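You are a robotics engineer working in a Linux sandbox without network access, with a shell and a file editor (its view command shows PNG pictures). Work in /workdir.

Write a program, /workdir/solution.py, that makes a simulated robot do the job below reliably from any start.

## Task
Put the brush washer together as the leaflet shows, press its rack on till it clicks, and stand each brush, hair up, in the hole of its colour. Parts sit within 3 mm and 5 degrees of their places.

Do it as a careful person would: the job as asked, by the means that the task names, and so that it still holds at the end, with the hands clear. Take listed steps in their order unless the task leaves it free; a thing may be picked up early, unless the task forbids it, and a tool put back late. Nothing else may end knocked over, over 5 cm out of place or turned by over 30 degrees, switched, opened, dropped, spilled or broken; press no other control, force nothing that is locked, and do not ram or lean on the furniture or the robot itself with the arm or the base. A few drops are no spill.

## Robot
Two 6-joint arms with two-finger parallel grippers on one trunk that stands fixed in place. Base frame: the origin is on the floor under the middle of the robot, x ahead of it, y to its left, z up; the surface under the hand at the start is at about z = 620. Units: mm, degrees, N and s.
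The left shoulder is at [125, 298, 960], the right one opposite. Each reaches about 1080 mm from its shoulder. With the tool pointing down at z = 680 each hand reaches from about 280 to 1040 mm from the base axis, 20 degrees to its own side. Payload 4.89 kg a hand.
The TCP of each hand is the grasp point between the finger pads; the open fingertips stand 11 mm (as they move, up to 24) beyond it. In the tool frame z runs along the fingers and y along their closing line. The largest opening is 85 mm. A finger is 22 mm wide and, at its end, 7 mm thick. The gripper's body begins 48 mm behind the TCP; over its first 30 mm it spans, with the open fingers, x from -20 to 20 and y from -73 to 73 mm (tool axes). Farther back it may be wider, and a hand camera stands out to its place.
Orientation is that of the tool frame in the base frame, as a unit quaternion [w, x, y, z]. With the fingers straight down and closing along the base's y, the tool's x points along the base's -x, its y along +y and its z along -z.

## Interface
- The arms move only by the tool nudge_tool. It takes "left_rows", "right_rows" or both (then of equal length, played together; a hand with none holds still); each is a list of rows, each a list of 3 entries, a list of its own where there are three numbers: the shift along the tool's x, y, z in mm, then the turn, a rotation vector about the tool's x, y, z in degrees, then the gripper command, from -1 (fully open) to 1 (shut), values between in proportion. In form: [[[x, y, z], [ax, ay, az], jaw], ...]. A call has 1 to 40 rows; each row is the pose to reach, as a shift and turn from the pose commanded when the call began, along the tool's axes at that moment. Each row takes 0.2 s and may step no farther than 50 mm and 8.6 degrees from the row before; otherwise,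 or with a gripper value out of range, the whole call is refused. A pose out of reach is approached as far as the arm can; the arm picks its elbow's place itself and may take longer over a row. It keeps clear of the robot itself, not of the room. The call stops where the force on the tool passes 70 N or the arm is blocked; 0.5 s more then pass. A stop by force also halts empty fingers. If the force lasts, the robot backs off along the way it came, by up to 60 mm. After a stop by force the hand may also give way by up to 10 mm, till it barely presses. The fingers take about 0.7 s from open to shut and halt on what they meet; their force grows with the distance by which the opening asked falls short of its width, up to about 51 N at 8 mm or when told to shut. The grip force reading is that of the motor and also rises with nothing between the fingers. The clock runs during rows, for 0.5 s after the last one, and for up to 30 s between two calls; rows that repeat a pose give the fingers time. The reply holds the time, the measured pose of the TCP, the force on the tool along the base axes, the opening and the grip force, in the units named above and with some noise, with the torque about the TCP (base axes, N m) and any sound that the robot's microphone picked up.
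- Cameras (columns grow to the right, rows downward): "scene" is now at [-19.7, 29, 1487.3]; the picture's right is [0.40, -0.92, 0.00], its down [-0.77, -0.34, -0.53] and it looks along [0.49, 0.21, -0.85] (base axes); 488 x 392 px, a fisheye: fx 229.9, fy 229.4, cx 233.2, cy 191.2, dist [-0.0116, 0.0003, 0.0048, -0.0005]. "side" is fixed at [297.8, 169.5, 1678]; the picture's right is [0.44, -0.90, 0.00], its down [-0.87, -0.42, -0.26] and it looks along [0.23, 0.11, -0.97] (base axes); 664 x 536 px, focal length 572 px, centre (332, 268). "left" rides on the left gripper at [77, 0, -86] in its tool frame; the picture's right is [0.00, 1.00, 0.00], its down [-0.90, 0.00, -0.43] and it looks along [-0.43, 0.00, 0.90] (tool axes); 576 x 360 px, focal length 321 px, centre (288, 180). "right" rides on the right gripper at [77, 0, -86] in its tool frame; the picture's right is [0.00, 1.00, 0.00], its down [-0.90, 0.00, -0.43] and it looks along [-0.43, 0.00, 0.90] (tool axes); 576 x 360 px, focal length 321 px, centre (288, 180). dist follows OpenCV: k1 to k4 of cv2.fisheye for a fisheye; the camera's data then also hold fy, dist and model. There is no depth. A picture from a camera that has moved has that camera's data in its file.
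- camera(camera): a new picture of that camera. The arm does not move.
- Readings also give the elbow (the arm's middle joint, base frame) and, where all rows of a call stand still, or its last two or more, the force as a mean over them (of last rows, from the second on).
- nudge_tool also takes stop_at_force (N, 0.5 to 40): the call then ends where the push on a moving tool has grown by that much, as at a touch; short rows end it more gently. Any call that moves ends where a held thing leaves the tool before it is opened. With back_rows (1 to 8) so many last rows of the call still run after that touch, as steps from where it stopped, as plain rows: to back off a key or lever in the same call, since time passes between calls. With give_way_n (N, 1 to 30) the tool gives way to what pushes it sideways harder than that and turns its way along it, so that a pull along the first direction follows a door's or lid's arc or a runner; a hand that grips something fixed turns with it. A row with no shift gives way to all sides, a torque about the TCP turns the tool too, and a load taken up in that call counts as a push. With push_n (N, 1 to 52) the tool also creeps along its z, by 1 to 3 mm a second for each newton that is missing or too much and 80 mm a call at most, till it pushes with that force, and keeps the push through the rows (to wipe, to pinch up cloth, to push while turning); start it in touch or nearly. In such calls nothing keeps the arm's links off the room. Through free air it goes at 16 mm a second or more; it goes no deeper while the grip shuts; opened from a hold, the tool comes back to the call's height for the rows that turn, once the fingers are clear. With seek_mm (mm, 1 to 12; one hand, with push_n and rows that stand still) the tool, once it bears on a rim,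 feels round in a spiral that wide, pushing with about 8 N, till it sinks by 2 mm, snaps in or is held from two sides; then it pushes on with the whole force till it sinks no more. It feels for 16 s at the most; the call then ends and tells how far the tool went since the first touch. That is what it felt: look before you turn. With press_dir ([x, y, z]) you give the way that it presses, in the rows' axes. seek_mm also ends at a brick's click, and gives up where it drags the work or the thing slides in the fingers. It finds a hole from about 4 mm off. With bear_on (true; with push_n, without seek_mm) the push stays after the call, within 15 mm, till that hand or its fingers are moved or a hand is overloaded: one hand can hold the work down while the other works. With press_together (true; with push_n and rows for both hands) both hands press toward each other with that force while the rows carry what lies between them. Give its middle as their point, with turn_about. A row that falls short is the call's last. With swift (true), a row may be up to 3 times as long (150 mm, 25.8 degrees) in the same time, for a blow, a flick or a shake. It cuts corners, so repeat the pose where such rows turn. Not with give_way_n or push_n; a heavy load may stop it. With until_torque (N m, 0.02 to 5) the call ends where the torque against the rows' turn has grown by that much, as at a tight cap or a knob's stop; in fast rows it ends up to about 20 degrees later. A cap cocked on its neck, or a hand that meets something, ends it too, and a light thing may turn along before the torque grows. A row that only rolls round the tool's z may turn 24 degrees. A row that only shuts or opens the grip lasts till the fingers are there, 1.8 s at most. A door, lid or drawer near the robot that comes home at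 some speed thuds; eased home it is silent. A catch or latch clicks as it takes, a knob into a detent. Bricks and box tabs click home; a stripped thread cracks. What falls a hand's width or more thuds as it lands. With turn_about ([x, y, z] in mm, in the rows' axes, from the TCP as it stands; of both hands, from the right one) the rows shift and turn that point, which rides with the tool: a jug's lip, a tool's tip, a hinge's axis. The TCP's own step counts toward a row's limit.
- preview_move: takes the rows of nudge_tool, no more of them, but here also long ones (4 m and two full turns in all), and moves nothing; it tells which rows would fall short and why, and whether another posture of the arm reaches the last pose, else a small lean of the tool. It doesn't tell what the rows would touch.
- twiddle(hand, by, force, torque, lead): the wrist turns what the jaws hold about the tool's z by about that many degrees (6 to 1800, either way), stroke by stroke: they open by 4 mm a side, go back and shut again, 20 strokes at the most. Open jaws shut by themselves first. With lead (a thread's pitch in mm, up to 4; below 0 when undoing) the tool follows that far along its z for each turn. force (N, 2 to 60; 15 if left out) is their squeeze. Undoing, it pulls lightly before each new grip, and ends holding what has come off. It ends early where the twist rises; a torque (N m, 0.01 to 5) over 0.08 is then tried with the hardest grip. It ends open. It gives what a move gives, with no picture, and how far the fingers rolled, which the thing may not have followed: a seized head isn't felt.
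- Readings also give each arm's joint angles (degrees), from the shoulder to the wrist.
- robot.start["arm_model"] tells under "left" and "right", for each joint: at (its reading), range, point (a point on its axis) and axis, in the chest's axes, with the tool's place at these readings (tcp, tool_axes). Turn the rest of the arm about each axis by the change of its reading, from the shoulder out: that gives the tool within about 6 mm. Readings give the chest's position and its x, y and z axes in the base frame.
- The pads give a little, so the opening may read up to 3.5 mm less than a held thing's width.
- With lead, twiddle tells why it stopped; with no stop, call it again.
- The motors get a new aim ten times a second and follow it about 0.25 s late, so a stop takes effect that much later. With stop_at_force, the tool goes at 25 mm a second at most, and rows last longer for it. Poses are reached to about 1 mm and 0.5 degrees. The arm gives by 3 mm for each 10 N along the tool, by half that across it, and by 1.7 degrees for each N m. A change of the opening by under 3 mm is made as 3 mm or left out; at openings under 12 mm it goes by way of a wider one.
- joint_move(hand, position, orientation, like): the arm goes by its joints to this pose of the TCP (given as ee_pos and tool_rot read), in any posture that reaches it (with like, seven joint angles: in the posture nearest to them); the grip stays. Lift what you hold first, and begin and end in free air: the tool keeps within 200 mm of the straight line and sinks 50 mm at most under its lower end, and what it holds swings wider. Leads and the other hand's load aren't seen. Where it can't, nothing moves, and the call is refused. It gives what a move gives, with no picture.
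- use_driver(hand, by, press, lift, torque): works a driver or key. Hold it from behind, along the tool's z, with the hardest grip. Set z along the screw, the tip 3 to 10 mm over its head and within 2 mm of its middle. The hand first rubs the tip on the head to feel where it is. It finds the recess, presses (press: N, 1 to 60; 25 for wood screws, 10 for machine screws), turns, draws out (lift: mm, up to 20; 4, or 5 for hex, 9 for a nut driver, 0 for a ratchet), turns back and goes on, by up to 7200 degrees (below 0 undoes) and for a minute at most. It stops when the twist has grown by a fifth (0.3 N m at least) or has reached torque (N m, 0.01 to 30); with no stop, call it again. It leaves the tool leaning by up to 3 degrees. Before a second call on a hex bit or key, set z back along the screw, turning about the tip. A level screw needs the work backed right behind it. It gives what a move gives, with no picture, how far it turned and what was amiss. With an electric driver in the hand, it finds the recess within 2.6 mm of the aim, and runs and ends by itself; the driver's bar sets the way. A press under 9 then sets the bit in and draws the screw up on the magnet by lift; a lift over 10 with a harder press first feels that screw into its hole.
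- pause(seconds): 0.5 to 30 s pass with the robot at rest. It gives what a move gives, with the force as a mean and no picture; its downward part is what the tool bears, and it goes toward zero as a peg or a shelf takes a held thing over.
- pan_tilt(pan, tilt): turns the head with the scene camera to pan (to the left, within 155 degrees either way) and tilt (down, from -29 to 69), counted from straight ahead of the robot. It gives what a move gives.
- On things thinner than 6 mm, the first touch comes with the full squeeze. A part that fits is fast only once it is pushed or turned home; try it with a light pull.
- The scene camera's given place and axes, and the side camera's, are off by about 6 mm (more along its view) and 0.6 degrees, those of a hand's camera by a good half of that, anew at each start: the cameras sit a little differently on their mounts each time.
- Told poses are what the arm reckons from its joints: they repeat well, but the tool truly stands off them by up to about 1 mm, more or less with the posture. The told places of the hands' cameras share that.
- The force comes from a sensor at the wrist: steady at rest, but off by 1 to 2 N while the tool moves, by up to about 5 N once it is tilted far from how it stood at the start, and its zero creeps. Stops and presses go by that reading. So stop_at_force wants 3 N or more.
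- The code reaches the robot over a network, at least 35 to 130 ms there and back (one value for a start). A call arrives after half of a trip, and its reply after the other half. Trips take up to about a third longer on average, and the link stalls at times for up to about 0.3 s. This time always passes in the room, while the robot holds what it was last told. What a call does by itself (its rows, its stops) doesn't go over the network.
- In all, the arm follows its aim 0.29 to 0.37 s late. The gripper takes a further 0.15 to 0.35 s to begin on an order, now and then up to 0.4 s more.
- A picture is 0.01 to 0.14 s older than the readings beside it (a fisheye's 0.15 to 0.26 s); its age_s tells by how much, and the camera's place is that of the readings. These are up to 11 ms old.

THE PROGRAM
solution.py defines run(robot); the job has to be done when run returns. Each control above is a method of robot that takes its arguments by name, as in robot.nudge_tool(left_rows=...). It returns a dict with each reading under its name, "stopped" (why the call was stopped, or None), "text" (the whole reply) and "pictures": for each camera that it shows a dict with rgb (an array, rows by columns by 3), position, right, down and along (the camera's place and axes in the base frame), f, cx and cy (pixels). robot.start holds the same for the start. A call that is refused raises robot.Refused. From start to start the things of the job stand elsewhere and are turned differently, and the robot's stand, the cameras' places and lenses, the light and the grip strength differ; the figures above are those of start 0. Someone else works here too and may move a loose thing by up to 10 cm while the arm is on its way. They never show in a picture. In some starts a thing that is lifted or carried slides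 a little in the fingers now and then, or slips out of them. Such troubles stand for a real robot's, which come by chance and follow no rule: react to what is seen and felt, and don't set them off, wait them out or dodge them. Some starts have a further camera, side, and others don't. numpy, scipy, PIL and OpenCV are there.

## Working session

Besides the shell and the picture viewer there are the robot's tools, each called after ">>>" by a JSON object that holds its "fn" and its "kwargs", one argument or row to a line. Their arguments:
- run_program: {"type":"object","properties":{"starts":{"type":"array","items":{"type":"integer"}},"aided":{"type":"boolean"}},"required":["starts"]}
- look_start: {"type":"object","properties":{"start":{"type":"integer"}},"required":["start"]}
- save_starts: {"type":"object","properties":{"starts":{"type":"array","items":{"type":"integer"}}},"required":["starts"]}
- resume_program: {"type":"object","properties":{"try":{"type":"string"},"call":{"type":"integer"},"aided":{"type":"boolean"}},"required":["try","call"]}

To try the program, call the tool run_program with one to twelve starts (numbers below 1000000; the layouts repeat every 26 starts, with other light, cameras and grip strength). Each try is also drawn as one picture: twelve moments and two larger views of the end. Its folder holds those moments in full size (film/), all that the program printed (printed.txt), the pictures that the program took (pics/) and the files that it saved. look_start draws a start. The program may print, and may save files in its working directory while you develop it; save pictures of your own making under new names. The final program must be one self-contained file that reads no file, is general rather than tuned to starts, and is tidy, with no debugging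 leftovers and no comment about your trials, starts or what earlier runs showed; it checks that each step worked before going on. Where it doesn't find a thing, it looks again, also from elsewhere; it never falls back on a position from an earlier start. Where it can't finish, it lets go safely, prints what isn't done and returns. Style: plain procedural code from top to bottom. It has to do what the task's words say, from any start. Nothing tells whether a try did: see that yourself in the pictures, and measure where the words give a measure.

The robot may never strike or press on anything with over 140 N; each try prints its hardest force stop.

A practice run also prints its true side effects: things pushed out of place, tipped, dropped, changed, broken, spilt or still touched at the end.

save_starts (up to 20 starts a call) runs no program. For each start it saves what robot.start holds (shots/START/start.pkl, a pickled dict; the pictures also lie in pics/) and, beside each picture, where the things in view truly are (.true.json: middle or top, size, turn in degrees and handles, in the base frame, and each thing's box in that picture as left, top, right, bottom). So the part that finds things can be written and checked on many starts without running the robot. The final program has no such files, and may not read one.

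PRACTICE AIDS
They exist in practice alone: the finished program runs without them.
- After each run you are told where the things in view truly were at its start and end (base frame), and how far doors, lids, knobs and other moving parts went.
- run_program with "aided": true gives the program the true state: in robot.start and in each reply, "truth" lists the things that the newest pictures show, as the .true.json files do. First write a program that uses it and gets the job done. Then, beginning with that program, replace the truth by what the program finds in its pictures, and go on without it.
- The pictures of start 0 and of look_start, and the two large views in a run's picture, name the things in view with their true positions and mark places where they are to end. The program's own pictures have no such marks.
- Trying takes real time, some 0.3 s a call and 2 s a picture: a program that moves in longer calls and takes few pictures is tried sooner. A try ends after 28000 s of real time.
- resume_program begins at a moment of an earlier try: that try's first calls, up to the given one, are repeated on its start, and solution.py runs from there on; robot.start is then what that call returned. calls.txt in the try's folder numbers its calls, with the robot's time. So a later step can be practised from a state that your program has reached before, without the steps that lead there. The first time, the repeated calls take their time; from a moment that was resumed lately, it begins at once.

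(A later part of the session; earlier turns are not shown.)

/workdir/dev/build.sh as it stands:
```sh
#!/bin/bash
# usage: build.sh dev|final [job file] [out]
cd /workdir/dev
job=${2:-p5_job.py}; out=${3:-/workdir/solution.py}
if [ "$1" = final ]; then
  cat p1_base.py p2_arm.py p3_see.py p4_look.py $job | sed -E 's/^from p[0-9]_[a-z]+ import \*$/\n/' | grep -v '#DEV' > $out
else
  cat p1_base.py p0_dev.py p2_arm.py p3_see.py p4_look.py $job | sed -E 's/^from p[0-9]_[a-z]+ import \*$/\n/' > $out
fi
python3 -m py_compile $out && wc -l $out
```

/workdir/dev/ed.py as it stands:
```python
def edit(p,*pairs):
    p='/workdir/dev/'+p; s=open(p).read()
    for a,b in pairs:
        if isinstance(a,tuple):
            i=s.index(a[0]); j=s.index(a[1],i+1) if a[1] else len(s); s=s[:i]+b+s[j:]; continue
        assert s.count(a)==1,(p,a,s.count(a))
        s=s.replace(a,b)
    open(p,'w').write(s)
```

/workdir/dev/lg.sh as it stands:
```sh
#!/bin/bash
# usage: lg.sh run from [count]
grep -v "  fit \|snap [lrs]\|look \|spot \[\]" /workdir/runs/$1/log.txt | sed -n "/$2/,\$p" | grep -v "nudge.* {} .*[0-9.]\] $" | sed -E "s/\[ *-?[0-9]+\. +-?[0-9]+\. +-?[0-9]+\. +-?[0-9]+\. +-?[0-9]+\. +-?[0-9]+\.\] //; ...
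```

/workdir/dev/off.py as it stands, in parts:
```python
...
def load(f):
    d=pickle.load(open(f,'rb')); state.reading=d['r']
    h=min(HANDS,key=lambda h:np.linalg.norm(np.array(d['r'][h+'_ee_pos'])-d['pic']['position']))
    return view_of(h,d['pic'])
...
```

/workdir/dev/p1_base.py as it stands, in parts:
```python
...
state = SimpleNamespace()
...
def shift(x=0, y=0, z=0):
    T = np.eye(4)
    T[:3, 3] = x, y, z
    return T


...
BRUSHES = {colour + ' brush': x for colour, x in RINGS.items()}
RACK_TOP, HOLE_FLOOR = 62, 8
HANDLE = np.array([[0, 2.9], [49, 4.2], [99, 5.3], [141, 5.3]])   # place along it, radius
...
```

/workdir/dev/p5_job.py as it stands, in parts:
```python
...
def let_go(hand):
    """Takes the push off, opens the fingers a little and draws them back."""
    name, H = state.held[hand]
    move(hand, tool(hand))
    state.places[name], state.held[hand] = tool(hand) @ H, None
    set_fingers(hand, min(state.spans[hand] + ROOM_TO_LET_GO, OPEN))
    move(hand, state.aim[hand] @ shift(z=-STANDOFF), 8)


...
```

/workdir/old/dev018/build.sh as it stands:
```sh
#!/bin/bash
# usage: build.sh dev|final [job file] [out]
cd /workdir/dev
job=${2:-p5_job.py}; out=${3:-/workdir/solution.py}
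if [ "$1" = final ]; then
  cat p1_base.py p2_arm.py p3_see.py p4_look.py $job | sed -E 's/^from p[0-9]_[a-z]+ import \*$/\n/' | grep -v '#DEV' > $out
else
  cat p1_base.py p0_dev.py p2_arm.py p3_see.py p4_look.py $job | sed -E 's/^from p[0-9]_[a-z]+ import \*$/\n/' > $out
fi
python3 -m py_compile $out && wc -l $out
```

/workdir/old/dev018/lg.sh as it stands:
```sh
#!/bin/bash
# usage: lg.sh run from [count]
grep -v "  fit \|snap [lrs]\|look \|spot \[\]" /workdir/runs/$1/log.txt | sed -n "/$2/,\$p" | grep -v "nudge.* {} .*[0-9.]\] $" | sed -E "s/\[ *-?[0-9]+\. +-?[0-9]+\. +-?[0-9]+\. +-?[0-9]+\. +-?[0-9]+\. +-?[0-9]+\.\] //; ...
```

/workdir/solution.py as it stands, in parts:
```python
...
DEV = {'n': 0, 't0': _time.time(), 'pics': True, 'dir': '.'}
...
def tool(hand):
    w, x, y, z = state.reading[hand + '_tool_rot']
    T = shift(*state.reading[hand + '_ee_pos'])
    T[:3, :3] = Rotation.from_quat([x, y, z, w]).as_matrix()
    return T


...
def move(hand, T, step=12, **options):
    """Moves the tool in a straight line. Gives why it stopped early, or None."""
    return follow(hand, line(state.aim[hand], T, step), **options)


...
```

>>> {"fn": "run_program", "kwargs": {
  "starts": [260,261,263,267,272,276,281,285]
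}}

```text
start 260: the program ran to its end; ended at 1158 s after 403 calls; force stops 0; side effects: none; picture: runs/029_start260/film.png
truly, at the start (base frame, mm): long divider middle [718.0, 440.0, 672.0], turned 180.0 degrees; short divider middle [633.0, 440.0, 672.0], turned -90.0 degrees; scrub plate middle [646.0, 608.0, 670.0], turned -171.0 degrees; wiper comb middle [497.0, 377.0, 644.0], turned 179.0 degrees; flat wash brush middle [605.0, -71.0, 649.0], turned -90.0 degrees; stippling brush middle [605.0, -9.0, 649.0], turned -90.0 degrees; pointed brush middle [605.0, -131.0, 649.0], turned -90.0 degrees; brush rack middle [808.0, -92.0, 646.0], turned 12.0 degrees; brush basin middle [638.0, 200.0, 664.0], turned -90.0 degrees; washer parts board middle [638.0, 200.0, 635.0], turned -90.0 degrees
truly, at the end (base frame, mm): long divider middle [608.0, 197.0, 674.0], turned -90.0 degrees; short divider middle [608.0, 149.0, 674.0], turned -90.0 degrees; scrub plate middle [608.0, 254.0, 675.0], turned -90.0 degrees; wiper comb middle [609.0, 245.0, 702.0], turned 90.0 degrees; flat wash brush middle [721.0, 252.0, 740.0], turned -79.0 degrees; stippling brush middle [723.0, 200.0, 740.0], turned -101.0 degrees; pointed brush middle [722.0, 148.0, 740.0], turned -79.0 degrees; brush rack middle [722.0, 200.0, 667.0], turned -90.0 degrees
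truly, parts that move: top plan chest drawer slides from 0 (shut) to 613 (open) mm: 0 at the start, 0 to 0 on the way, 0 at the end; second plan chest drawer slides from 0 (shut) to 613 (open) mm: 0 at the start, 0 to 0 on the way, 0 at the end; third plan chest drawer slides from 0 (shut) to 613 (open) mm: 0 at the start, 0 to 0 on the way, 0 at the end
The washer is assembled and the brushes stand in it.

start 261: the program ran to its end; ended at 1210 s after 440 calls; force stops 0; side effects: none; picture: runs/029_start261/film.png
truly, at the start (base frame, mm): long divider middle [718.0, 240.0, 672.0], turned 180.0 degrees; short divider middle [633.0, 240.0, 672.0], turned -90.0 degrees; scrub plate middle [663.0, 375.0, 670.0], turned -90.0 degrees; wiper comb middle [481.0, 226.0, 644.0], turned -27.0 degrees; flat wash brush middle [605.0, -271.0, 649.0], turned -90.0 degrees; stippling brush middle [605.0, -209.0, 649.0], turned -90.0 degrees; pointed brush middle [605.0, -331.0, 649.0], turned -90.0 degrees; brush rack middle [825.0, -344.0, 644.0], turned 46.0 degrees; brush basin middle [638.0, 0.0, 664.0], turned -90.0 degrees; washer parts board middle [638.0, 0.0, 635.0], turned -90.0 degrees; brush washer leaflet middle [939.0, 49.0, 753.0], turned -89.0 degrees
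truly, at the end (base frame, mm): long divider middle [609.0, -2.0, 674.0], turned -90.0 degrees; short divider middle [610.0, -51.0, 674.0], turned -90.0 degrees; scrub plate middle [609.0, 54.0, 675.0], turned -90.0 degrees; wiper comb middle [609.0, 45.0, 702.0], turned -90.0 degrees; flat wash brush middle [722.0, 53.0, 740.0], turned -78.0 degrees; stippling brush middle [725.0, 3.0, 740.0], turned -102.0 degrees; pointed brush middle [725.0, -51.0, 740.0], turned -79.0 degrees; brush rack middle [722.0, 1.0, 667.0], turned -90.0 degrees
truly, parts that move: top plan chest drawer slides from 0 (shut) to 613 (open) mm: 0 at the start, 0 to 0 on the way, 0 at the end; second plan chest drawer slides from 0 (shut) to 613 (open) mm: 0 at the start, 0 to 0 on the way, 0 at the end; third plan chest drawer slides from 0 (shut) to 613 (open) mm: 0 at the start, 0 to 0 on the way, 0 at the end
Trying again, since the rack was no longer where it had been.
The washer is assembled and the brushes stand in it.

start 263: the program ran to its end; ended at 1098 s after 414 calls; force stops 0; side effects: none; picture: runs/029_start263/film.png
truly, at the start (base frame, mm): long divider middle [668.0, 140.0, 672.0], turned -180.0 degrees; short divider middle [583.0, 140.0, 672.0], turned -90.0 degrees; scrub plate middle [655.0, 305.0, 670.0], turned 125.0 degrees; wiper comb middle [424.0, 101.0, 644.0], turned -9.0 degrees; flat wash brush middle [556.0, -371.0, 649.0], turned -90.0 degrees; stippling brush middle [555.0, -309.0, 649.0], turned -90.0 degrees; pointed brush middle [556.0, -431.0, 649.0], turned -90.0 degrees; brush rack middle [502.0, -491.0, 646.0], turned 172.0 degrees; brush basin middle [588.0, -100.0, 664.0], turned -90.0 degrees; washer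 parts board middle [588.0, -100.0, 635.0], turned -90.0 degrees
truly, at the end (base frame, mm): long divider middle [558.0, -102.0, 674.0], turned -90.0 degrees; short divider middle [558.0, -151.0, 674.0], turned 89.0 degrees; scrub plate middle [557.0, -46.0, 675.0], turned -90.0 degrees; wiper comb middle [559.0, -55.0, 702.0], turned -91.0 degrees; flat wash brush middle [671.0, -48.0, 740.0], turned -79.0 degrees; stippling brush middle [671.0, -101.0, 740.0], turned -101.0 degrees; pointed brush middle [674.0, -155.0, 740.0], turned -79.0 degrees; brush rack middle [671.0, -100.0, 667.0], turned -90.0 degrees
truly, parts that move: top plan chest drawer slides from 0 (shut) to 613 (open) mm: 0 at the start, 0 to 0 on the way, 0 at the end; second plan chest drawer slides from 0 (shut) to 613 (open) mm: 0 at the start, 0 to 0 on the way, 0 at the end; third plan chest drawer slides from 0 (shut) to 613 (open) mm: 0 at the start, 0 to 0 on the way, 0 at the end
The washer is assembled and the brushes stand in it.

start 267: the program ran to its end; ended at 1161 s after 414 calls; force stops 0; side effects: none; picture: runs/029_start267/film.png
truly, at the start (base frame, mm): long divider middle [818.0, 340.0, 672.0], turned 180.0 degrees; short divider middle [733.0, 340.0, 672.0], turned -90.0 degrees; scrub plate middle [798.0, 518.0, 670.0], turned 6.0 degrees; wiper comb middle [618.0, 326.0, 644.0], turned -120.0 degrees; flat wash brush middle [705.0, -171.0, 649.0], turned -90.0 degrees; stippling brush middle [705.0, -109.0, 649.0], turned -90.0 degrees; pointed brush middle [705.0, -231.0, 649.0], turned -90.0 degrees; brush rack middle [940.0, -212.0, 643.0], turned 141.0 degrees; brush basin middle [738.0, 100.0, 664.0], turned -90.0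 degrees; washer parts board middle [738.0, 100.0, 635.0], turned -90.0 degrees
truly, at the end (base frame, mm): long divider middle [707.0, 98.0, 674.0], turned -90.0 degrees; short divider middle [707.0, 50.0, 674.0], turned 90.0 degrees; scrub plate middle [708.0, 155.0, 675.0], turned -90.0 degrees; wiper comb middle [707.0, 146.0, 702.0], turned -90.0 degrees; flat wash brush middle [821.0, 156.0, 740.0], turned -79.0 degrees; stippling brush middle [820.0, 103.0, 740.0], turned -101.0 degrees; pointed brush middle [820.0, 49.0, 740.0], turned -79.0 degrees; brush rack middle [820.0, 101.0, 667.0], turned -90.0 degrees
truly, parts that move: top plan chest drawer slides from 0 (shut) to 613 (open) mm: 0 at the start, 0 to 0 on the way, 0 at the end; second plan chest drawer slides from 0 (shut) to 613 (open) mm: 0 at the start, 0 to 0 on the way, 0 at the end; third plan chest drawer slides from 0 (shut) to 613 (open) mm: 0 at the start, 0 to 0 on the way, 0 at the end
The washer is assembled and the brushes stand in it.

start 272: the program ran to its end; ended at 1096 s after 402 calls; force stops 0; side effects: none; picture: runs/029_start272/film.png
truly, at the start (base frame, mm): long divider middle [718.0, 190.0, 672.0], turned -180.0 degrees; short divider middle [633.0, 190.0, 672.0], turned -90.0 degrees; scrub plate middle [582.0, 363.0, 670.0], turned -115.0 degrees; wiper comb middle [678.0, 187.0, 644.0], turned -4.0 degrees; flat wash brush middle [606.0, -321.0, 649.0], turned -90.0 degrees; stippling brush middle [605.0, -259.0, 649.0], turned -90.0 degrees; pointed brush middle [606.0, -381.0, 649.0], turned -90.0 degrees; brush rack middle [797.0, -429.0, 646.0], turned -53.0 degrees; brush basin middle [638.0, -50.0, 664.0], turned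 -90.0 degrees; washer parts board middle [638.0, -50.0, 635.0], turned -90.0 degrees
truly, at the end (base frame, mm): long divider middle [609.0, -52.0, 674.0], turned -90.0 degrees; short divider middle [609.0, -102.0, 674.0], turned -90.0 degrees; scrub plate middle [608.0, 4.0, 675.0], turned -90.0 degrees; wiper comb middle [610.0, -5.0, 702.0], turned 90.0 degrees; flat wash brush middle [725.0, 2.0, 740.0], turned -79.0 degrees; stippling brush middle [721.0, -47.0, 740.0], turned -101.0 degrees; pointed brush middle [721.0, -102.0, 740.0], turned -79.0 degrees; brush rack middle [722.0, -50.0, 667.0], turned -90.0 degrees
truly, parts that move: top plan chest drawer slides from 0 (shut) to 613 (open) mm: 0 at the start, 0 to 0 on the way, 0 at the end; second plan chest drawer slides from 0 (shut) to 613 (open) mm: 0 at the start, 0 to 0 on the way, 0 at the end; third plan chest drawer slides from 0 (shut) to 613 (open) mm: 0 at the start, 0 to 0 on the way, 0 at the end
The washer is assembled and the brushes stand in it.

start 276: the program ran to its end; ended at 1316 s after 433 calls; force stops 0; side effects: none; picture: runs/029_start276/film.png
truly, at the start (base frame, mm): long divider middle [301.0, 714.0, 672.0], turned -135.0 degrees; short divider middle [241.0, 653.0, 672.0], turned -45.0 degrees; scrub plate middle [167.0, 770.0, 670.0], turned -45.0 degrees; wiper comb middle [78.0, 785.0, 640.0], turned 132.0 degrees; flat wash brush middle [583.0, 273.0, 649.0], turned -45.0 degrees; stippling brush middle [540.0, 317.0, 649.0], turned -45.0 degrees; pointed brush middle [626.0, 231.0, 649.0], turned -45.0 degrees; brush rack middle [755.0, 254.0, 646.0], turned 22.0 degrees
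truly, at the end (base frame, mm): long divider middle [395.0, 465.0, 674.0], turned -45.0 degrees; short divider middle [431.0, 430.0, 674.0], turned 135.0 degrees; scrub plate middle [355.0, 504.0, 675.0], turned -45.0 degrees; wiper comb middle [362.0, 498.0, 702.0], turned 135.0 degrees; flat wash brush middle [438.0, 584.0, 740.0], turned 146.0 degrees; stippling brush middle [474.0, 551.0, 740.0], turned -56.0 degrees; pointed brush middle [511.0, 509.0, 740.0], turned -34.0 degrees; brush rack middle [474.0, 547.0, 667.0], turned -45.0 degrees; dryer switch middle [565.0, -733.0, 798.0], slid to 0.0 (shut 0.0, open 12.0); hair dryer middle [548.0, -773.0, 778.0], turned -135.0 degrees
truly, parts that move: top plan chest drawer slides from 0 (shut) to 613 (open) mm: 0 at the start, 0 to 0 on the way, 0 at the end; second plan chest drawer slides from 0 (shut) to 613 (open) mm: 0 at the start, 0 to 0 on the way, 0 at the end; third plan chest drawer slides from 0 (shut) to 613 (open) mm: 0 at the start, 0 to 0 on the way, 0 at the end; dryer switch slides from 0 (shut) to 12 (open) mm: 0 at the start, 0 to 0 on the way, 0 at the end
The washer is assembled and the brushes stand in it.

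start 281: the program ran to its end; ended at 1144 s after 434 calls; force stops 0; side effects: none; picture: runs/029_start281/film.png
truly, at the start (base frame, mm): long divider middle [718.0, 240.0, 672.0], turned -180.0 degrees; short divider middle [633.0, 240.0, 672.0], turned -90.0 degrees; scrub plate middle [644.0, 406.0, 670.0], turned 158.0 degrees; wiper comb middle [515.0, 182.0, 644.0], turned 44.0 degrees; flat wash brush middle [606.0, -271.0, 649.0], turned -90.0 degrees; stippling brush middle [605.0, -209.0, 649.0], turned -90.0 degrees; pointed brush middle [606.0, -331.0, 649.0], turned -90.0 degrees; brush rack middle [619.0, -403.0, 646.0], turned 176.0 degrees; brush basin middle [638.0, 0.0, 664.0], turned -90.0 degrees; washer parts board middle [638.0, 0.0, 635.0], turned -90.0 degrees
truly, at the end (base frame, mm): long divider middle [608.0, -2.0, 674.0], turned -90.0 degrees; short divider middle [608.0, -52.0, 674.0], turned 90.0 degrees; scrub plate middle [608.0, 54.0, 675.0], turned -90.0 degrees; wiper comb middle [608.0, 45.0, 702.0], turned 90.0 degrees; flat wash brush middle [720.0, 53.0, 740.0], turned -79.0 degrees; stippling brush middle [719.0, -1.0, 740.0], turned -101.0 degrees; pointed brush middle [721.0, -52.0, 740.0], turned -78.0 degrees; brush rack middle [721.0, 0.0, 667.0], turned -90.0 degrees
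truly, parts that move: top plan chest drawer slides from 0 (shut) to 613 (open) mm: 0 at the start, 0 to 0 on the way, 0 at the end; second plan chest drawer slides from 0 (shut) to 613 (open) mm: 0 at the start, 0 to 0 on the way, 0 at the end; third plan chest drawer slides from 0 (shut) to 613 (open) mm: 0 at the start, 0 to 0 on the way, 0 at the end
Trying again, since the rack slipped out of the fingers.
The washer is assembled and the brushes stand in it.

start 285: the program ran to its end; ended at 1248 s after 454 calls; force stops 0; side effects: none; picture: runs/029_start285/film.png
truly, at the start (base frame, mm): long divider middle [668.0, 240.0, 672.0], turned 180.0 degrees; short divider middle [583.0, 240.0, 672.0], turned -90.0 degrees; scrub plate middle [624.0, 385.0, 670.0], turned 96.0 degrees; wiper comb middle [452.0, 282.0, 635.0], turned 180.0 degrees; flat wash brush middle [555.0, -271.0, 649.0], turned -90.0 degrees; stippling brush middle [555.0, -209.0, 649.0], turned -90.0 degrees; pointed brush middle [555.0, -331.0, 649.0], turned -90.0 degrees; brush rack middle [734.0, -287.0, 646.0], turned 136.0 degrees; brush basin middle [588.0, 0.0, 664.0], turned -90.0 degrees; washer parts board middle [588.0, 0.0, 635.0], turned -90.0 degrees
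truly, at the end (base frame, mm): long divider middle [559.0, -3.0, 674.0], turned -90.0 degrees; short divider middle [559.0, -51.0, 674.0], turned -90.0 degrees; scrub plate middle [558.0, 53.0, 675.0], turned -90.0 degrees; wiper comb middle [559.0, 45.0, 702.0], turned -90.0 degrees; flat wash brush middle [668.0, 51.0, 740.0], turned -79.0 degrees; stippling brush middle [669.0, 2.0, 740.0], turned -102.0 degrees; pointed brush middle [672.0, -53.0, 740.0], turned -80.0 degrees; brush rack middle [671.0, -1.0, 667.0], turned -90.0 degrees
truly, parts that move: top plan chest drawer slides from 0 (shut) to 613 (open) mm: 0 at the start, 0 to 0 on the way, 0 at the end; second plan chest drawer slides from 0 (shut) to 613 (open) mm: 0 at the start, 0 to 0 on the way, 0 at the end; third plan chest drawer slides from 0 (shut) to 613 (open) mm: 0 at the start, 0 to 0 on the way, 0 at the end
Trying again, since the comb slipped out of the fingers.
The washer is assembled and the brushes stand in it.
```

```bash
cd /workdir; for s in 260 261 263 267 272 276 281 285; do echo "== $s"; sed -n '/===== red/,$p' runs/029_start$s/log.txt | awk '/ seated \[/{print prev; print} / left [a-z]+ brush/{getline n; print n} /nudge/{prev=$0}' | sed -E 's/ +/ /g; s/\{.stop_at_force.: ([0-9]+)\}/F\1/; s/ \[ ?-?[0-9]+\. .*//' | cut -c1-110 | paste - - - | sed -E 's/[0-9.]+ c[0-9]+ //g'; done
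```

```text
== 260
 snap left cpu 71.95	 snap left cpu 72.32	 snap left cpu 73.93
 nudge right 34 F6 off 9.60 0.20 [-1.8 -1.1 0.8] 10.40	 seated [-0.66 -0.2 -2.77 -0.12 0.01 -0.07]	 seated? red brush [-1.58 -0.16 -2.9 -1.12 0.49 0.07]
 snap left cpu 75.17	 snap left cpu 75.47	nudge left 34 F6 off 9.50 0.20 [-0.2 2.4 2.7] 10.40
seated [ 0.45 -0.4 -2.59 0.11 -0.25 0.11]	seated? yellow brush [ 0.76 -0.31 -2.73 -0.14 -0.13 0.14]	snap left cpu 80.23
nudge right 33 F6 off 9.40 0.20 [-1.6 -1. 0.7] 10.40	seated [ 0.22 0.58 -2.61 0.05 -0.23 -0.22]	seated? green brush [ 0.44 1. -2.95 0.58 0.25 0.09]
== 261
 snap left cpu 107.41	 nudge right 32 F6 off 9.30 0.10 [-0.6 1.6 -0.4] 10.50	 seated [ 0.22 -0.04 -2.5 0.03 0.03 0.06]
 seated? red brush [ 0.23 -0.16 -3.07 -0.02 0.87 0.02]	snap left cpu 110.66	nudge right 33 F6 off 9.40 0.30 [-1.4 1.5 -0.3] 10.50
seated [-0.02 -0.81 -2.66 -0.38 -0.2 0.24]	seated? yellow brush [ 1.69 0.36 -2.4 -1.15 0.65 0. ]	snap left cpu 113.80
nudge right 35 F6 off 9.90 0.20 [-1.4 1.9 -0.2] 10.50	seated [ 0.66 -0.44 -2.46 -0.32 -0.3 0.03]	seated? green brush [ 1.21 0.18 -3.11 0.1 0.65 0.04]
== 263
 snap left cpu 68.76	 nudge right 33 F6 off 9.10 0.20 [ 2.1 -0.2 1.8] 10.40	 seated [ 0.34 0.19 -2.86 -0.25 -0.24 -0.13]
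 seated? red brush [ 1.93 -0.19 2.65 0.22 0.27 -0.26]	 snap left cpu 73.81	 nudge right 33 F6 off 10.10 0.20 [2.6 0.2 1.7] 10.40
 seated [ 0.29 0.23 -1.68 -0.17 -0.18 -0.05]	 seated? yellow brush [ 0.4 -0.81 1.15 -0.06 -0.45 0.07]	snap left cpu 78.74
nudge right 33 F6 off 12.40 0.20 [2.5 0. 1.4] 10.40	seated [-0.2 0.46 0.85 0.1 -0.22 -0.05]	seated? green brush [ 1.44 0.27 -2.93 1.95 1.15 -0.02]
== 267
 snap left cpu 54.33	 snap left cpu 54.88	 snap left cpu 56.54
 nudge right 33 F6 off 9.20 0.10 [1.1 1.1 0.8] 10.50	 seated [-0.05 -0.03 -2.57 -0.09 -0.01 -0.19]	 seated? red brush [-0.55 -0.44 -2.82 -1.78 0.99 -0.03]
 snap left cpu 57.70	 snap left cpu 58.01	 snap left cpu 59.63
nudge right 34 F6 off 9.20 0.20 [1.5 1.2 0.4] 10.80	seated [-0.23 -0.66 -2.92 -0.34 -0.09 0.11]	seated? yellow brush [-0.57 -0.15 -2.71 1.4 0.16 0.04]
snap left cpu 60.82	snap left cpu 61.10	snap left cpu 62.68
nudge right 34 F6 off 9.20 0.10 [0.7 0.9 1.2] 10.50	seated [-0.16 -0.32 -2.98 -0.14 -0.05 0.1 ]	seated? green brush [ 0.68 -0.25 -3.12 0.02 -0.29 -0.03]
== 272
 snap left cpu 73.83	 nudge right 34 F6 off 10.70 0.10 [-1.5 -1.1 1.8] 10.50	 seated [-0.35 -0.21 -1.64 -0.03 0.01 -0.15]
 seated? red brush [ 0.64 -0.13 -2.77 -0.07 1.6 0.01]	 snap left cpu 76.98	 nudge right 33 F6 off 8.60 0.20 [-1.5 -1.1 1.3] 10.50
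 seated [-0.64 -0.6 -3.32 -0.2 0.18 -0.2 ]	 seated? yellow brush [-0.04 -0.01 -2.52 1.33 -0.84 0.04]	snap left cpu 79.97
nudge right 33 F6 off 8.80 0.10 [-1.3 -1.5 1.6] 10.50	seated [ 0.1 0.64 -3.04 0.06 -0.03 -0.02]	seated? green brush [-0.26 0.52 -2.86 0.06 -0.12 0.05]
== 276
 snap left cpu 70.01	 snap left cpu 70.39	nudge left 33 F6 off 11.30 0.10 [1.9 1.7 0.5] 10.50
seated [-1.06 0.12 -0.31 0.2 0.19 -0. ]	seated? red brush	nudge left 33 F6 off 8.60 0.00 [1.5 1.8 1.5] 9.90
seated [-0.35 0.28 -3.33 -0.02 -0.1 0.01]	seated? yellow brush [-1.02 -0.17 -2.54 -1.6 2.44 0.02]	nudge left 34 F6 off 13.30 0.10
seated [-0.1 0.65 1.2 -0.01 -0.15 0.05]	seated? green brush [-1.72 0.25 0.88 1.12 1.11 0.05]	
== 281
 snap left cpu 104.26	 nudge right 33 F6 off 10.30 0.20 [-1.7 -1.1 1.3] 10.20	 seated [ 0.33 0.07 -1.68 0.07 -0.29 0.18]
 seated? red brush [-0.04 0.41 -2.83 0.05 -0.53 -0.08]	 snap left cpu 107.61	nudge right 34 F6 off 9.70 0.10 [-1.3 -0.3 1.1] 10.20
seated [-0.14 0.06 -2.29 0.2 0.07 0.01]	seated? yellow brush [ 0.2 0.09 1.62 0.9 -1.23 0.07]	snap left cpu 110.76
nudge right 34 F6 off 9.40 0.50 [-1.4 -0.9 2. ] 10.20	seated [-0.33 0.25 -2.7 -0.02 0.19 0.32]	seated? green brush [ 0.11 0.21 -2.89 0.2 -0.34 0.01]
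== 285
 snap left cpu 85.98	 nudge right 33 F6 off 9.10 0.20 [-0.7 -0.7 1.2] 10.50	 seated [-0.29 1.29 -2.94 0.24 -0.04 0.07]
seated? red brush [ 0.81 -0.8 -2.92 -0.03 -1.62 -0.06]	snap left cpu 89.31	nudge right 33 F6 off 9.20 0.10 [-0.6 -1. 0.7] 10.50
seated [ 0.16 -0.14 -2.72 0.07 -0.13 0.18]	seated? yellow brush [-0.15 -0.55 -2.69 -1.81 -0.87 -0. ]	snap left cpu 92.53
nudge right 33 F6 off 8.90 0.10 [-0.1 -0.7 0.7] 10.50	seated [-0.4 -0.23 -2.88 -0.01 0. -0.13]	seated? green brush [ 0.81 -0.21 -2.93 0.26 0.54 0.1 ]
```

```bash
cd /workdir; dev/lg.sh 029_start263 "===== green" 60 190; cat start0/pics/000_right.true.json 2>/dev/null | head -c 1500; ls start0/pics
```

```text
 959.6 c366 ===== green brush
 959.6 c366 seated? green brush [-212.75 -278.86 0.64 -0.06 90.42 0.13]
 979.2 c372 inspect green brush 1 0.96 [-129.51 -330.75 21.7 1.12 92.59 -1.14]
 995.4 c376 inspect green brush 2 0.96 [-130.13 -331.01 20.78 0.05 90.28 -0.04]
 995.4 c376 seated? green brush [-213.02 -278.55 6.03 -0.03 90.58 0.11]
 995.4 c376 pick green brush right 6.10 [ -9.55 0. 104.55 0. 135. 0. ] 28.50
1013.7 c383 nudge right 10 F6 off 0.40 0.20 [-0.4 -1.8 -2.5] 28.10 
1015.6 c384 nudge right 6 F4 off 0.70 0.20 [ 0.2 -2. -2.4] 28.10 
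1015.6 c384 arrived [-0.04 0.08 0.71 0.02 -0.16 -0.02]
1020.3 c386 nudge right 10 F30 off 0.60 0.30 [-0.2 -2. -3. ] 10.40 
1020.3 c386 goal green brush 0 0.81 0
1020.3 c386 way right 4 25
1042.6 c387 nudge right 38 F16 off 0.80 0.20 [1.8 0. 0.7] 10.40 
1052.1 c393 washer rack 0.93 41.24
1052.1 c393 hold? green brush 0.81 27.77
1052.1 c393 hold green brush [-1.62 0.05 -1.59 -0.03 -0.84 0.03]
1052.1 c393 offset [ 2.27 -0.29 95.94 -0.1 -0.76 -0.16]
1056.8 c395 nudge right 8 F6 off 0.40 0.20 [ 2. -0.1 0.7] 10.40 
1058.0 c398 washer rack 0.96 73.69
1058.0 c398 hold? green brush 0.78 25.38
1058.0 c398 hold green brush [-1.03 0.14 -1.45 0.03 -0.02 -0.03]
1058.0 c398 offset [-0.33 0. 61.23 0.1 -0.11 -0.05]
1061.2 c399 nudge right 5 F4 off 0.50 0.20 [ 2.5 -0.2 0.8] 10.40 
1061.2 c399 offset [ 0.46 -0.19 57.23 0.1 -0.11 -0.05]
1065.2 c400 nudge right 16 F4 off 0.30 0.20 [ 2. -0.2 0.7] 10.40 
1067.7 c401 nudge right 9 F10 off 0.80 0.10 [ 2.1 -0.3 0.8] 10.40 
1067.7 c401 down [ 0.15 0.56 10.43 0.1 -0.11 -0.05]
1072.4 c402 nudge right 33 F6 off 12.40 0.20 [2.5 0. 1.4] 10.40 stopped in row 20
1072.4 c402 seated [-0.2 0.46 0.85 0.1 -0.22 -0.05]
1078.3 c408 washer rack 0.87 60.66
1078.3 c408 left green brush 0.89 23.80
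1078.3 c408 seated? green brush [ 1.44 0.27 -2.93 1.95 1.15 -0.02]
1092.5 c413 washer basin 0.97 140.34
1092.5 c413 over [('lon', 0.87, 34), ('sho', 0.97, 19), ('scr', 0.91, 42), ('com', 0.9, 54), ('rac', 0.98, 31), ('red', 0.83, 10), ('yel', 1.0, 9), ('gre', 0.96, 9)]
000_left.json
000_left.png
000_right.json
000_right.png
000_scene.json
000_scene.png
000_side.json
000_side.png
```

View /workdir/start0/pics/000_right.png

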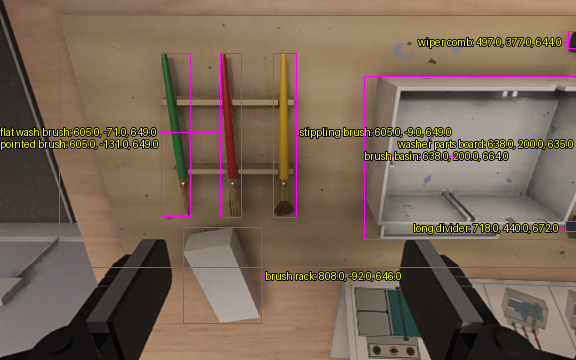

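```bash
cd /workdir; python3 - <<'E'
import json
d=json.load(open('shots/0/pics/000_right.true.json'))
print([k for k in d])
for t in d['things']: print({k:v for k,v in t.items() if k!='box'})
for k in d:
    if k!='things': print(k,str(d[k])[:1500])
E
sed -n '/^ *39[0-9]\|^ *40[0-9]/p' runs/029_start263/calls.txt | cut -c1-120 | head -24
```

```text
['time_s', 'things']
{'name': 'long divider', 'centre': [718.0, 440.0, 672.0], 'size': [9.0, 141.0, 81.0], 'yaw': 180.0, 'tilt': 3, 'foot_top_z': [632.0, 713.0]}
{'name': 'short divider', 'centre': [633.0, 440.0, 672.0], 'size': [98.0, 4.0, 81.0], 'yaw': -90.0, 'tilt': 0, 'foot_top_z': [632.0, 713.0]}
{'name': 'scrub plate', 'centre': [646.0, 608.0, 670.0], 'size': [92.0, 139.0, 82.0], 'yaw': -171.0, 'tilt': 0, 'foot_top_z': [629.0, 711.0]}
{'name': 'wiper comb', 'centre': [497.0, 377.0, 644.0], 'size': [16.0, 166.0, 30.0], 'yaw': 179.0, 'tilt': 0, 'foot_top_z': [629.0, 659.0]}
{'name': 'flat wash brush', 'centre': [605.0, -71.0, 649.0], 'size': [14.0, 11.0, 195.0], 'yaw': -90.0, 'tilt': 90, 'foot_top_z': [642.0, 656.0]}
{'name': 'stippling brush', 'centre': [605.0, -9.0, 649.0], 'size': [31.0, 11.0, 195.0], 'yaw': -90.0, 'tilt': 90, 'foot_top_z': [640.0, 657.0]}
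{'name': 'pointed brush', 'centre': [605.0, -131.0, 649.0], 'size': [11.0, 11.0, 195.0], 'yaw': -90.0, 'tilt': 90, 'foot_top_z': [642.0, 655.0]}
{'name': 'brush rack', 'centre': [808.0, -92.0, 646.0], 'size': [150.0, 34.0, 62.0], 'yaw': 12.0, 'tilt': 91, 'foot_top_z': [620.0, 671.0]}
{'name': 'brush basin', 'centre': [638.0, 200.0, 664.0], 'size': [210.0, 210.0, 70.0], 'yaw': -90.0, 'tilt': 0, 'foot_top_z': [629.0, 699.0]}
{'name': 'washer parts board', 'centre': [638.0, 200.0, 635.0], 'size': [880.0, 330.0, 30.0], 'yaw': -90.0, 'tilt': 0, 'foot_top_z': [620.0, 650.0]}
time_s 0.0
390 1050.8 s camera
391 1052.1 s pause
392 1052.2 s camera
393 1052.4 s camera
394 1054.5 s nudge_tool
395 1056.8 s nudge_tool
396 1058.0 s pause
397 1058.1 s camera
398 1058.3 s camera
399 1061.2 s nudge_tool
400 1065.2 s nudge_tool
401 1067.7 s nudge_tool
402 1072.4 s nudge_tool
403 1073.3 s nudge_tool
404 1075.1 s nudge_tool
405 1077.2 s nudge_tool
406 1078.3 s pause
407 1078.4 s camera
408 1078.7 s camera
409 1085.7 s nudge_tool
```

```bash
cd /workdir; for s in 263 276 285 272 261; do grep " seated \[" runs/029_start$s/log.txt | tail -3 | awk -v s=$s '{printf "%s %s | ", s, $2}'; echo; done
cat > dev/x_rel.py <<'E'
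import numpy as np
from scipy.spatial.transform import Rotation
RISE = 1.4
def run(robot):
    r = robot.start
    hand = min(('left', 'right'), key=lambda h: r[h + '_width'])
    w, x, y, z = r[hand + '_tool_rot']; R = Rotation.from_quat([x, y, z, w]).as_matrix()
    p0 = np.array(r[hand + '_ee_pos'])
    def go(rows):
        o = robot.nudge_tool(**{hand + '_rows': rows}); print(np.round(np.array(o[hand + '_ee_pos']) - p0, 1), o[hand + '_wrist_force']); return o
    go([[(R.T @ [0, 0, RISE]).tolist(), [0, 0, 0], 1]] * 2)
    jaw = 1 - 2 * 19.5 / 85
    go([[[0, 0, 0], [0, 0, 0], jaw]] * 3)
    go([[[0, 0, -7 * k], [0, 0, 0], jaw] for k in range(1, 8)])
    robot.pause(seconds=2)
E
cp dev/x_rel.py solution.py
```

```text
263 c318 | 263 c360 | 263 c402 | 
276 c334 | 276 c376 | 276 c420 | 
285 c358 | 285 c399 | 285 c442 | 
272 c305 | 272 c348 | 272 c390 | 
261 c345 | 261 c386 | 261 c428 | 
```

>>> {"fn": "resume_program", "kwargs": {
  "try": "029_start263",
  "call": 402
}}

```text
start 263: the program ran to its end; ended at 1080 s after 4 calls; force stops 0; side effects: none; picture: runs/030_start263/film.png
truly, at the start (base frame, mm): long divider middle [668.0, 140.0, 672.0], turned -180.0 degrees; short divider middle [583.0, 140.0, 672.0], turned -90.0 degrees; scrub plate middle [655.0, 305.0, 670.0], turned 125.0 degrees; wiper comb middle [424.0, 101.0, 644.0], turned -9.0 degrees; flat wash brush middle [556.0, -371.0, 649.0], turned -90.0 degrees; stippling brush middle [555.0, -309.0, 649.0], turned -90.0 degrees; pointed brush middle [556.0, -431.0, 649.0], turned -90.0 degrees; brush rack middle [502.0, -491.0, 646.0], turned 172.0 degrees; brush basin middle [588.0, -100.0, 664.0], turned -90.0 degrees; washer parts board middle [588.0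, -100.0, 635.0], turned -90.0 degrees
truly, at the end (base frame, mm): long divider middle [558.0, -102.0, 674.0], turned -90.0 degrees; short divider middle [558.0, -151.0, 674.0], turned 89.0 degrees; scrub plate middle [557.0, -46.0, 675.0], turned -90.0 degrees; wiper comb middle [559.0, -55.0, 702.0], turned -91.0 degrees; flat wash brush middle [671.0, -48.0, 740.0], turned -79.0 degrees; stippling brush middle [671.0, -101.0, 740.0], turned -101.0 degrees; pointed brush middle [671.0, -152.0, 740.0], turned -79.0 degrees; brush rack middle [671.0, -100.0, 667.0], turned -90.0 degrees; brush basin middle [588.0, -100.0, 664.0], turned -90.0 degrees; washer parts board middle [588.0, -100.0, 635.0], turned -90.0 degrees; top plan chest drawer middle [669.0, -100.0, 532.0], slid to 0.0 (shut 0.0, open 613.0); brush washer leaflet middle [907.0, -43.0, 753.0], turned -84.0 degrees; second plan chest drawer middle [669.0, -100.0, 431.0], slid to 0.0 (shut 0.0, open 613.0)
truly, parts that move: top plan chest drawer slides from 0 (shut) to 613 (open) mm: 0 at the start, 0 to 0 on the way, 0 at the end; second plan chest drawer slides from 0 (shut) to 613 (open) mm: 0 at the start, 0 to 0 on the way, 0 at the end; third plan chest drawer slides from 0 (shut) to 613 (open) mm: 0 at the start, 0 to 0 on the way, 0 at the end
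[ 1.  -0.4  1. ] [2.0, -0.1, 0.9]
[ 1.  -0.4  1.1] [2.0, 0.1, 1.1]
[-33.4   0.   36.1] [2.3, -0.1, 0.6]
```

>>> {"fn": "resume_program", "kwargs": {
  "try": "029_start276",
  "call": 376
}}

```text
start 276: the program ran to its end; ended at 1161 s after 4 calls; force stops 0; side effects: none; picture: runs/031_start276/film.png
truly, at the start (base frame, mm): long divider middle [301.0, 714.0, 672.0], turned -135.0 degrees; short divider middle [241.0, 653.0, 672.0], turned -45.0 degrees; scrub plate middle [167.0, 770.0, 670.0], turned -45.0 degrees; wiper comb middle [78.0, 785.0, 640.0], turned 132.0 degrees; flat wash brush middle [583.0, 273.0, 649.0], turned -45.0 degrees; stippling brush middle [540.0, 317.0, 649.0], turned -45.0 degrees; pointed brush middle [626.0, 231.0, 649.0], turned -45.0 degrees; brush rack middle [755.0, 254.0, 646.0], turned 22.0 degrees
truly, at the end (base frame, mm): long divider middle [395.0, 465.0, 674.0], turned -45.0 degrees; short divider middle [431.0, 430.0, 674.0], turned 135.0 degrees; scrub plate middle [355.0, 504.0, 675.0], turned -45.0 degrees; wiper comb middle [362.0, 498.0, 702.0], turned 135.0 degrees; flat wash brush middle [438.0, 584.0, 740.0], turned 146.0 degrees; stippling brush middle [474.0, 551.0, 739.0], turned -56.0 degrees; pointed brush middle [626.0, 231.0, 649.0], turned -45.0 degrees; brush rack middle [474.0, 547.0, 667.0], turned -45.0 degrees; brush basin middle [415.0, 488.0, 664.0], turned -45.0 degrees; washer parts board middle [415.0, 488.0, 635.0], turned -45.0 degrees; top plan chest drawer middle [472.0, 545.0, 532.0], slid to 0.0 (shut 0.0, open 613.0); brush washer leaflet middle [661.0, 688.0, 753.0], turned -51.0 degrees; second plan chest drawer middle [472.0, 545.0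, 431.0], slid to 0.0 (shut 0.0, open 613.0); third plan chest drawer middle [472.0, 545.0, 330.0], slid to 0.0 (shut 0.0, open 613.0)
truly, parts that move: top plan chest drawer slides from 0 (shut) to 613 (open) mm: 0 at the start, 0 to 0 on the way, 0 at the end; second plan chest drawer slides from 0 (shut) to 613 (open) mm: 0 at the start, 0 to 0 on the way, 0 at the end; third plan chest drawer slides from 0 (shut) to 613 (open) mm: 0 at the start, 0 to 0 on the way, 0 at the end
[ 0.  -0.2  0.9] [1.3, 1.7, 1.3]
[ 0.  -0.2  1. ] [1.0, 2.0, 1.1]
[-20.1 -20.6  40.6] [1.0, 1.3, 1.4]
```

>>> {"fn": "resume_program", "kwargs": {
  "try": "029_start285",
  "call": 399
}}

```text
start 285: the program ran to its end; ended at 1114 s after 4 calls; force stops 0; side effects: none; picture: runs/032_start285/film.png
truly, at the start (base frame, mm): long divider middle [668.0, 240.0, 672.0], turned 180.0 degrees; short divider middle [583.0, 240.0, 672.0], turned -90.0 degrees; scrub plate middle [624.0, 385.0, 670.0], turned 96.0 degrees; wiper comb middle [452.0, 282.0, 635.0], turned 180.0 degrees; flat wash brush middle [555.0, -271.0, 649.0], turned -90.0 degrees; stippling brush middle [555.0, -209.0, 649.0], turned -90.0 degrees; pointed brush middle [555.0, -331.0, 649.0], turned -90.0 degrees; brush rack middle [734.0, -287.0, 646.0], turned 136.0 degrees; brush basin middle [588.0, 0.0, 664.0], turned -90.0 degrees; washer parts board middle [588.0, 0.0, 635.0], turned -90.0 degrees
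truly, at the end (base frame, mm): long divider middle [559.0, -3.0, 674.0], turned -90.0 degrees; short divider middle [559.0, -51.0, 674.0], turned -90.0 degrees; scrub plate middle [558.0, 53.0, 675.0], turned -90.0 degrees; wiper comb middle [559.0, 45.0, 702.0], turned -90.0 degrees; flat wash brush middle [668.0, 51.0, 740.0], turned -79.0 degrees; stippling brush middle [671.0, -2.0, 740.0], turned -102.0 degrees; pointed brush middle [555.0, -331.0, 649.0], turned -90.0 degrees; brush rack middle [671.0, -1.0, 667.0], turned -90.0 degrees; brush basin middle [588.0, 0.0, 664.0], turned -90.0 degrees; washer parts board middle [588.0, 0.0, 635.0], turned -90.0 degrees; top plan chest drawer middle [669.0, 0.0, 532.0], slid to 0.0 (shut 0.0, open 613.0); brush washer leaflet middle [908.0, 74.0, 753.0], turned -99.0 degrees; second plan chest drawer middle [669.0, 0.0, 431.0], slid to 0.0 (shut 0.0, open 613.0)
truly, parts that move: top plan chest drawer slides from 0 (shut) to 613 (open) mm: 0 at the start, 0 to 0 on the way, 0 at the end; second plan chest drawer slides from 0 (shut) to 613 (open) mm: 0 at the start, 0 to 0 on the way, 0 at the end; third plan chest drawer slides from 0 (shut) to 613 (open) mm: 0 at the start, 0 to 0 on the way, 0 at the end
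[0.2 0.  0.6] [-0.7, -1.1, 0.1]
[0.2 0.1 0.7] [-0.2, -1.2, 0.3]
[-35.9   0.3  35.4] [-0.2, -1.0, -0.4]
```

>>> {"fn": "resume_program", "kwargs": {
  "try": "029_start272",
  "call": 348
}}

```text
start 272: the program ran to its end; ended at 964 s after 4 calls; force stops 0; side effects: none; picture: runs/033_start272/film.png
truly, at the start (base frame, mm): long divider middle [718.0, 190.0, 672.0], turned -180.0 degrees; short divider middle [633.0, 190.0, 672.0], turned -90.0 degrees; scrub plate middle [582.0, 363.0, 670.0], turned -115.0 degrees; wiper comb middle [678.0, 187.0, 644.0], turned -4.0 degrees; flat wash brush middle [606.0, -321.0, 649.0], turned -90.0 degrees; stippling brush middle [605.0, -259.0, 649.0], turned -90.0 degrees; pointed brush middle [606.0, -381.0, 649.0], turned -90.0 degrees; brush rack middle [797.0, -429.0, 646.0], turned -53.0 degrees; brush basin middle [638.0, -50.0, 664.0], turned -90.0 degrees; washer parts board middle [638.0, -50.0, 635.0], turned -90.0 degrees
truly, at the end (base frame, mm): long divider middle [609.0, -52.0, 674.0], turned -90.0 degrees; short divider middle [609.0, -102.0, 674.0], turned -90.0 degrees; scrub plate middle [608.0, 4.0, 675.0], turned -90.0 degrees; wiper comb middle [610.0, -5.0, 702.0], turned 90.0 degrees; flat wash brush middle [725.0, 2.0, 740.0], turned -79.0 degrees; stippling brush middle [721.0, -51.0, 740.0], turned -101.0 degrees; pointed brush middle [606.0, -381.0, 649.0], turned -90.0 degrees; brush rack middle [722.0, -50.0, 667.0], turned -90.0 degrees; brush basin middle [639.0, -50.0, 664.0], turned -90.0 degrees; washer parts board middle [638.0, -50.0, 635.0], turned -90.0 degrees; top plan chest drawer middle [719.0, -50.0, 532.0], slid to 0.0 (shut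 0.0, open 613.0); brush washer leaflet middle [938.0, -117.0, 753.0], turned -87.0 degrees; second plan chest drawer middle [719.0, -50.0, 431.0], slid to 0.0 (shut 0.0, open 613.0)
truly, parts that move: top plan chest drawer slides from 0 (shut) to 613 (open) mm: 0 at the start, 0 to 0 on the way, 0 at the end; second plan chest drawer slides from 0 (shut) to 613 (open) mm: 0 at the start, 0 to 0 on the way, 0 at the end; third plan chest drawer slides from 0 (shut) to 613 (open) mm: 0 at the start, 0 to 0 on the way, 0 at the end
[-0.1  0.   1. ] [-1.9, -1.2, 0.5]
[-0.1 -0.1  1. ] [-1.7, -1.2, 0.6]
[-34.8   0.2  36.5] [-1.4, -1.1, 0.4]
```

```bash
cd /workdir/dev; cat > e1.py <<'E'
from ed import edit
edit('p5_job.py',
('''    """Takes the push off, opens the fingers a little and draws them back."""
    name, H = state.held[hand]
    move(hand, tool(hand))
''','''    """Takes the push off, opens the fingers a little and draws them back.

    An upright brush is first raised just off its butt, since a strain in the grip would flick it against its hole.
    """
    name, H = state.held[hand]
    move(hand, shift(z=1.4 if name in BRUSHES and (tool(hand) @ H)[2, 2] > 0.9 else 0) @ tool(hand))
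'''))
edit('p1_base.py',("RACK_TOP, HOLE_FLOOR = 62, 8","RACK_TOP, HOLE_FLOOR = 62, 5.5"))
E
python3 e1.py; ./build.sh final; awk 'length>120' ../solution.py; grep -c "DEV\|pickle\|open(" ../solution.py; grep -n "open(" ../solution.py | head; cp ../solution.py ../old/final_v1.py
```

```text
1922 /workdir/solution.py
4
436:        k = next((k for k in range(len(way) - 1, 1, -1) if is_open([way[0], way[k]])), 1)
445:        if is_open([branch[-1], q]):
448:            if is_open([first[-1], second[-1]]):
474:    def is_open(way):
```

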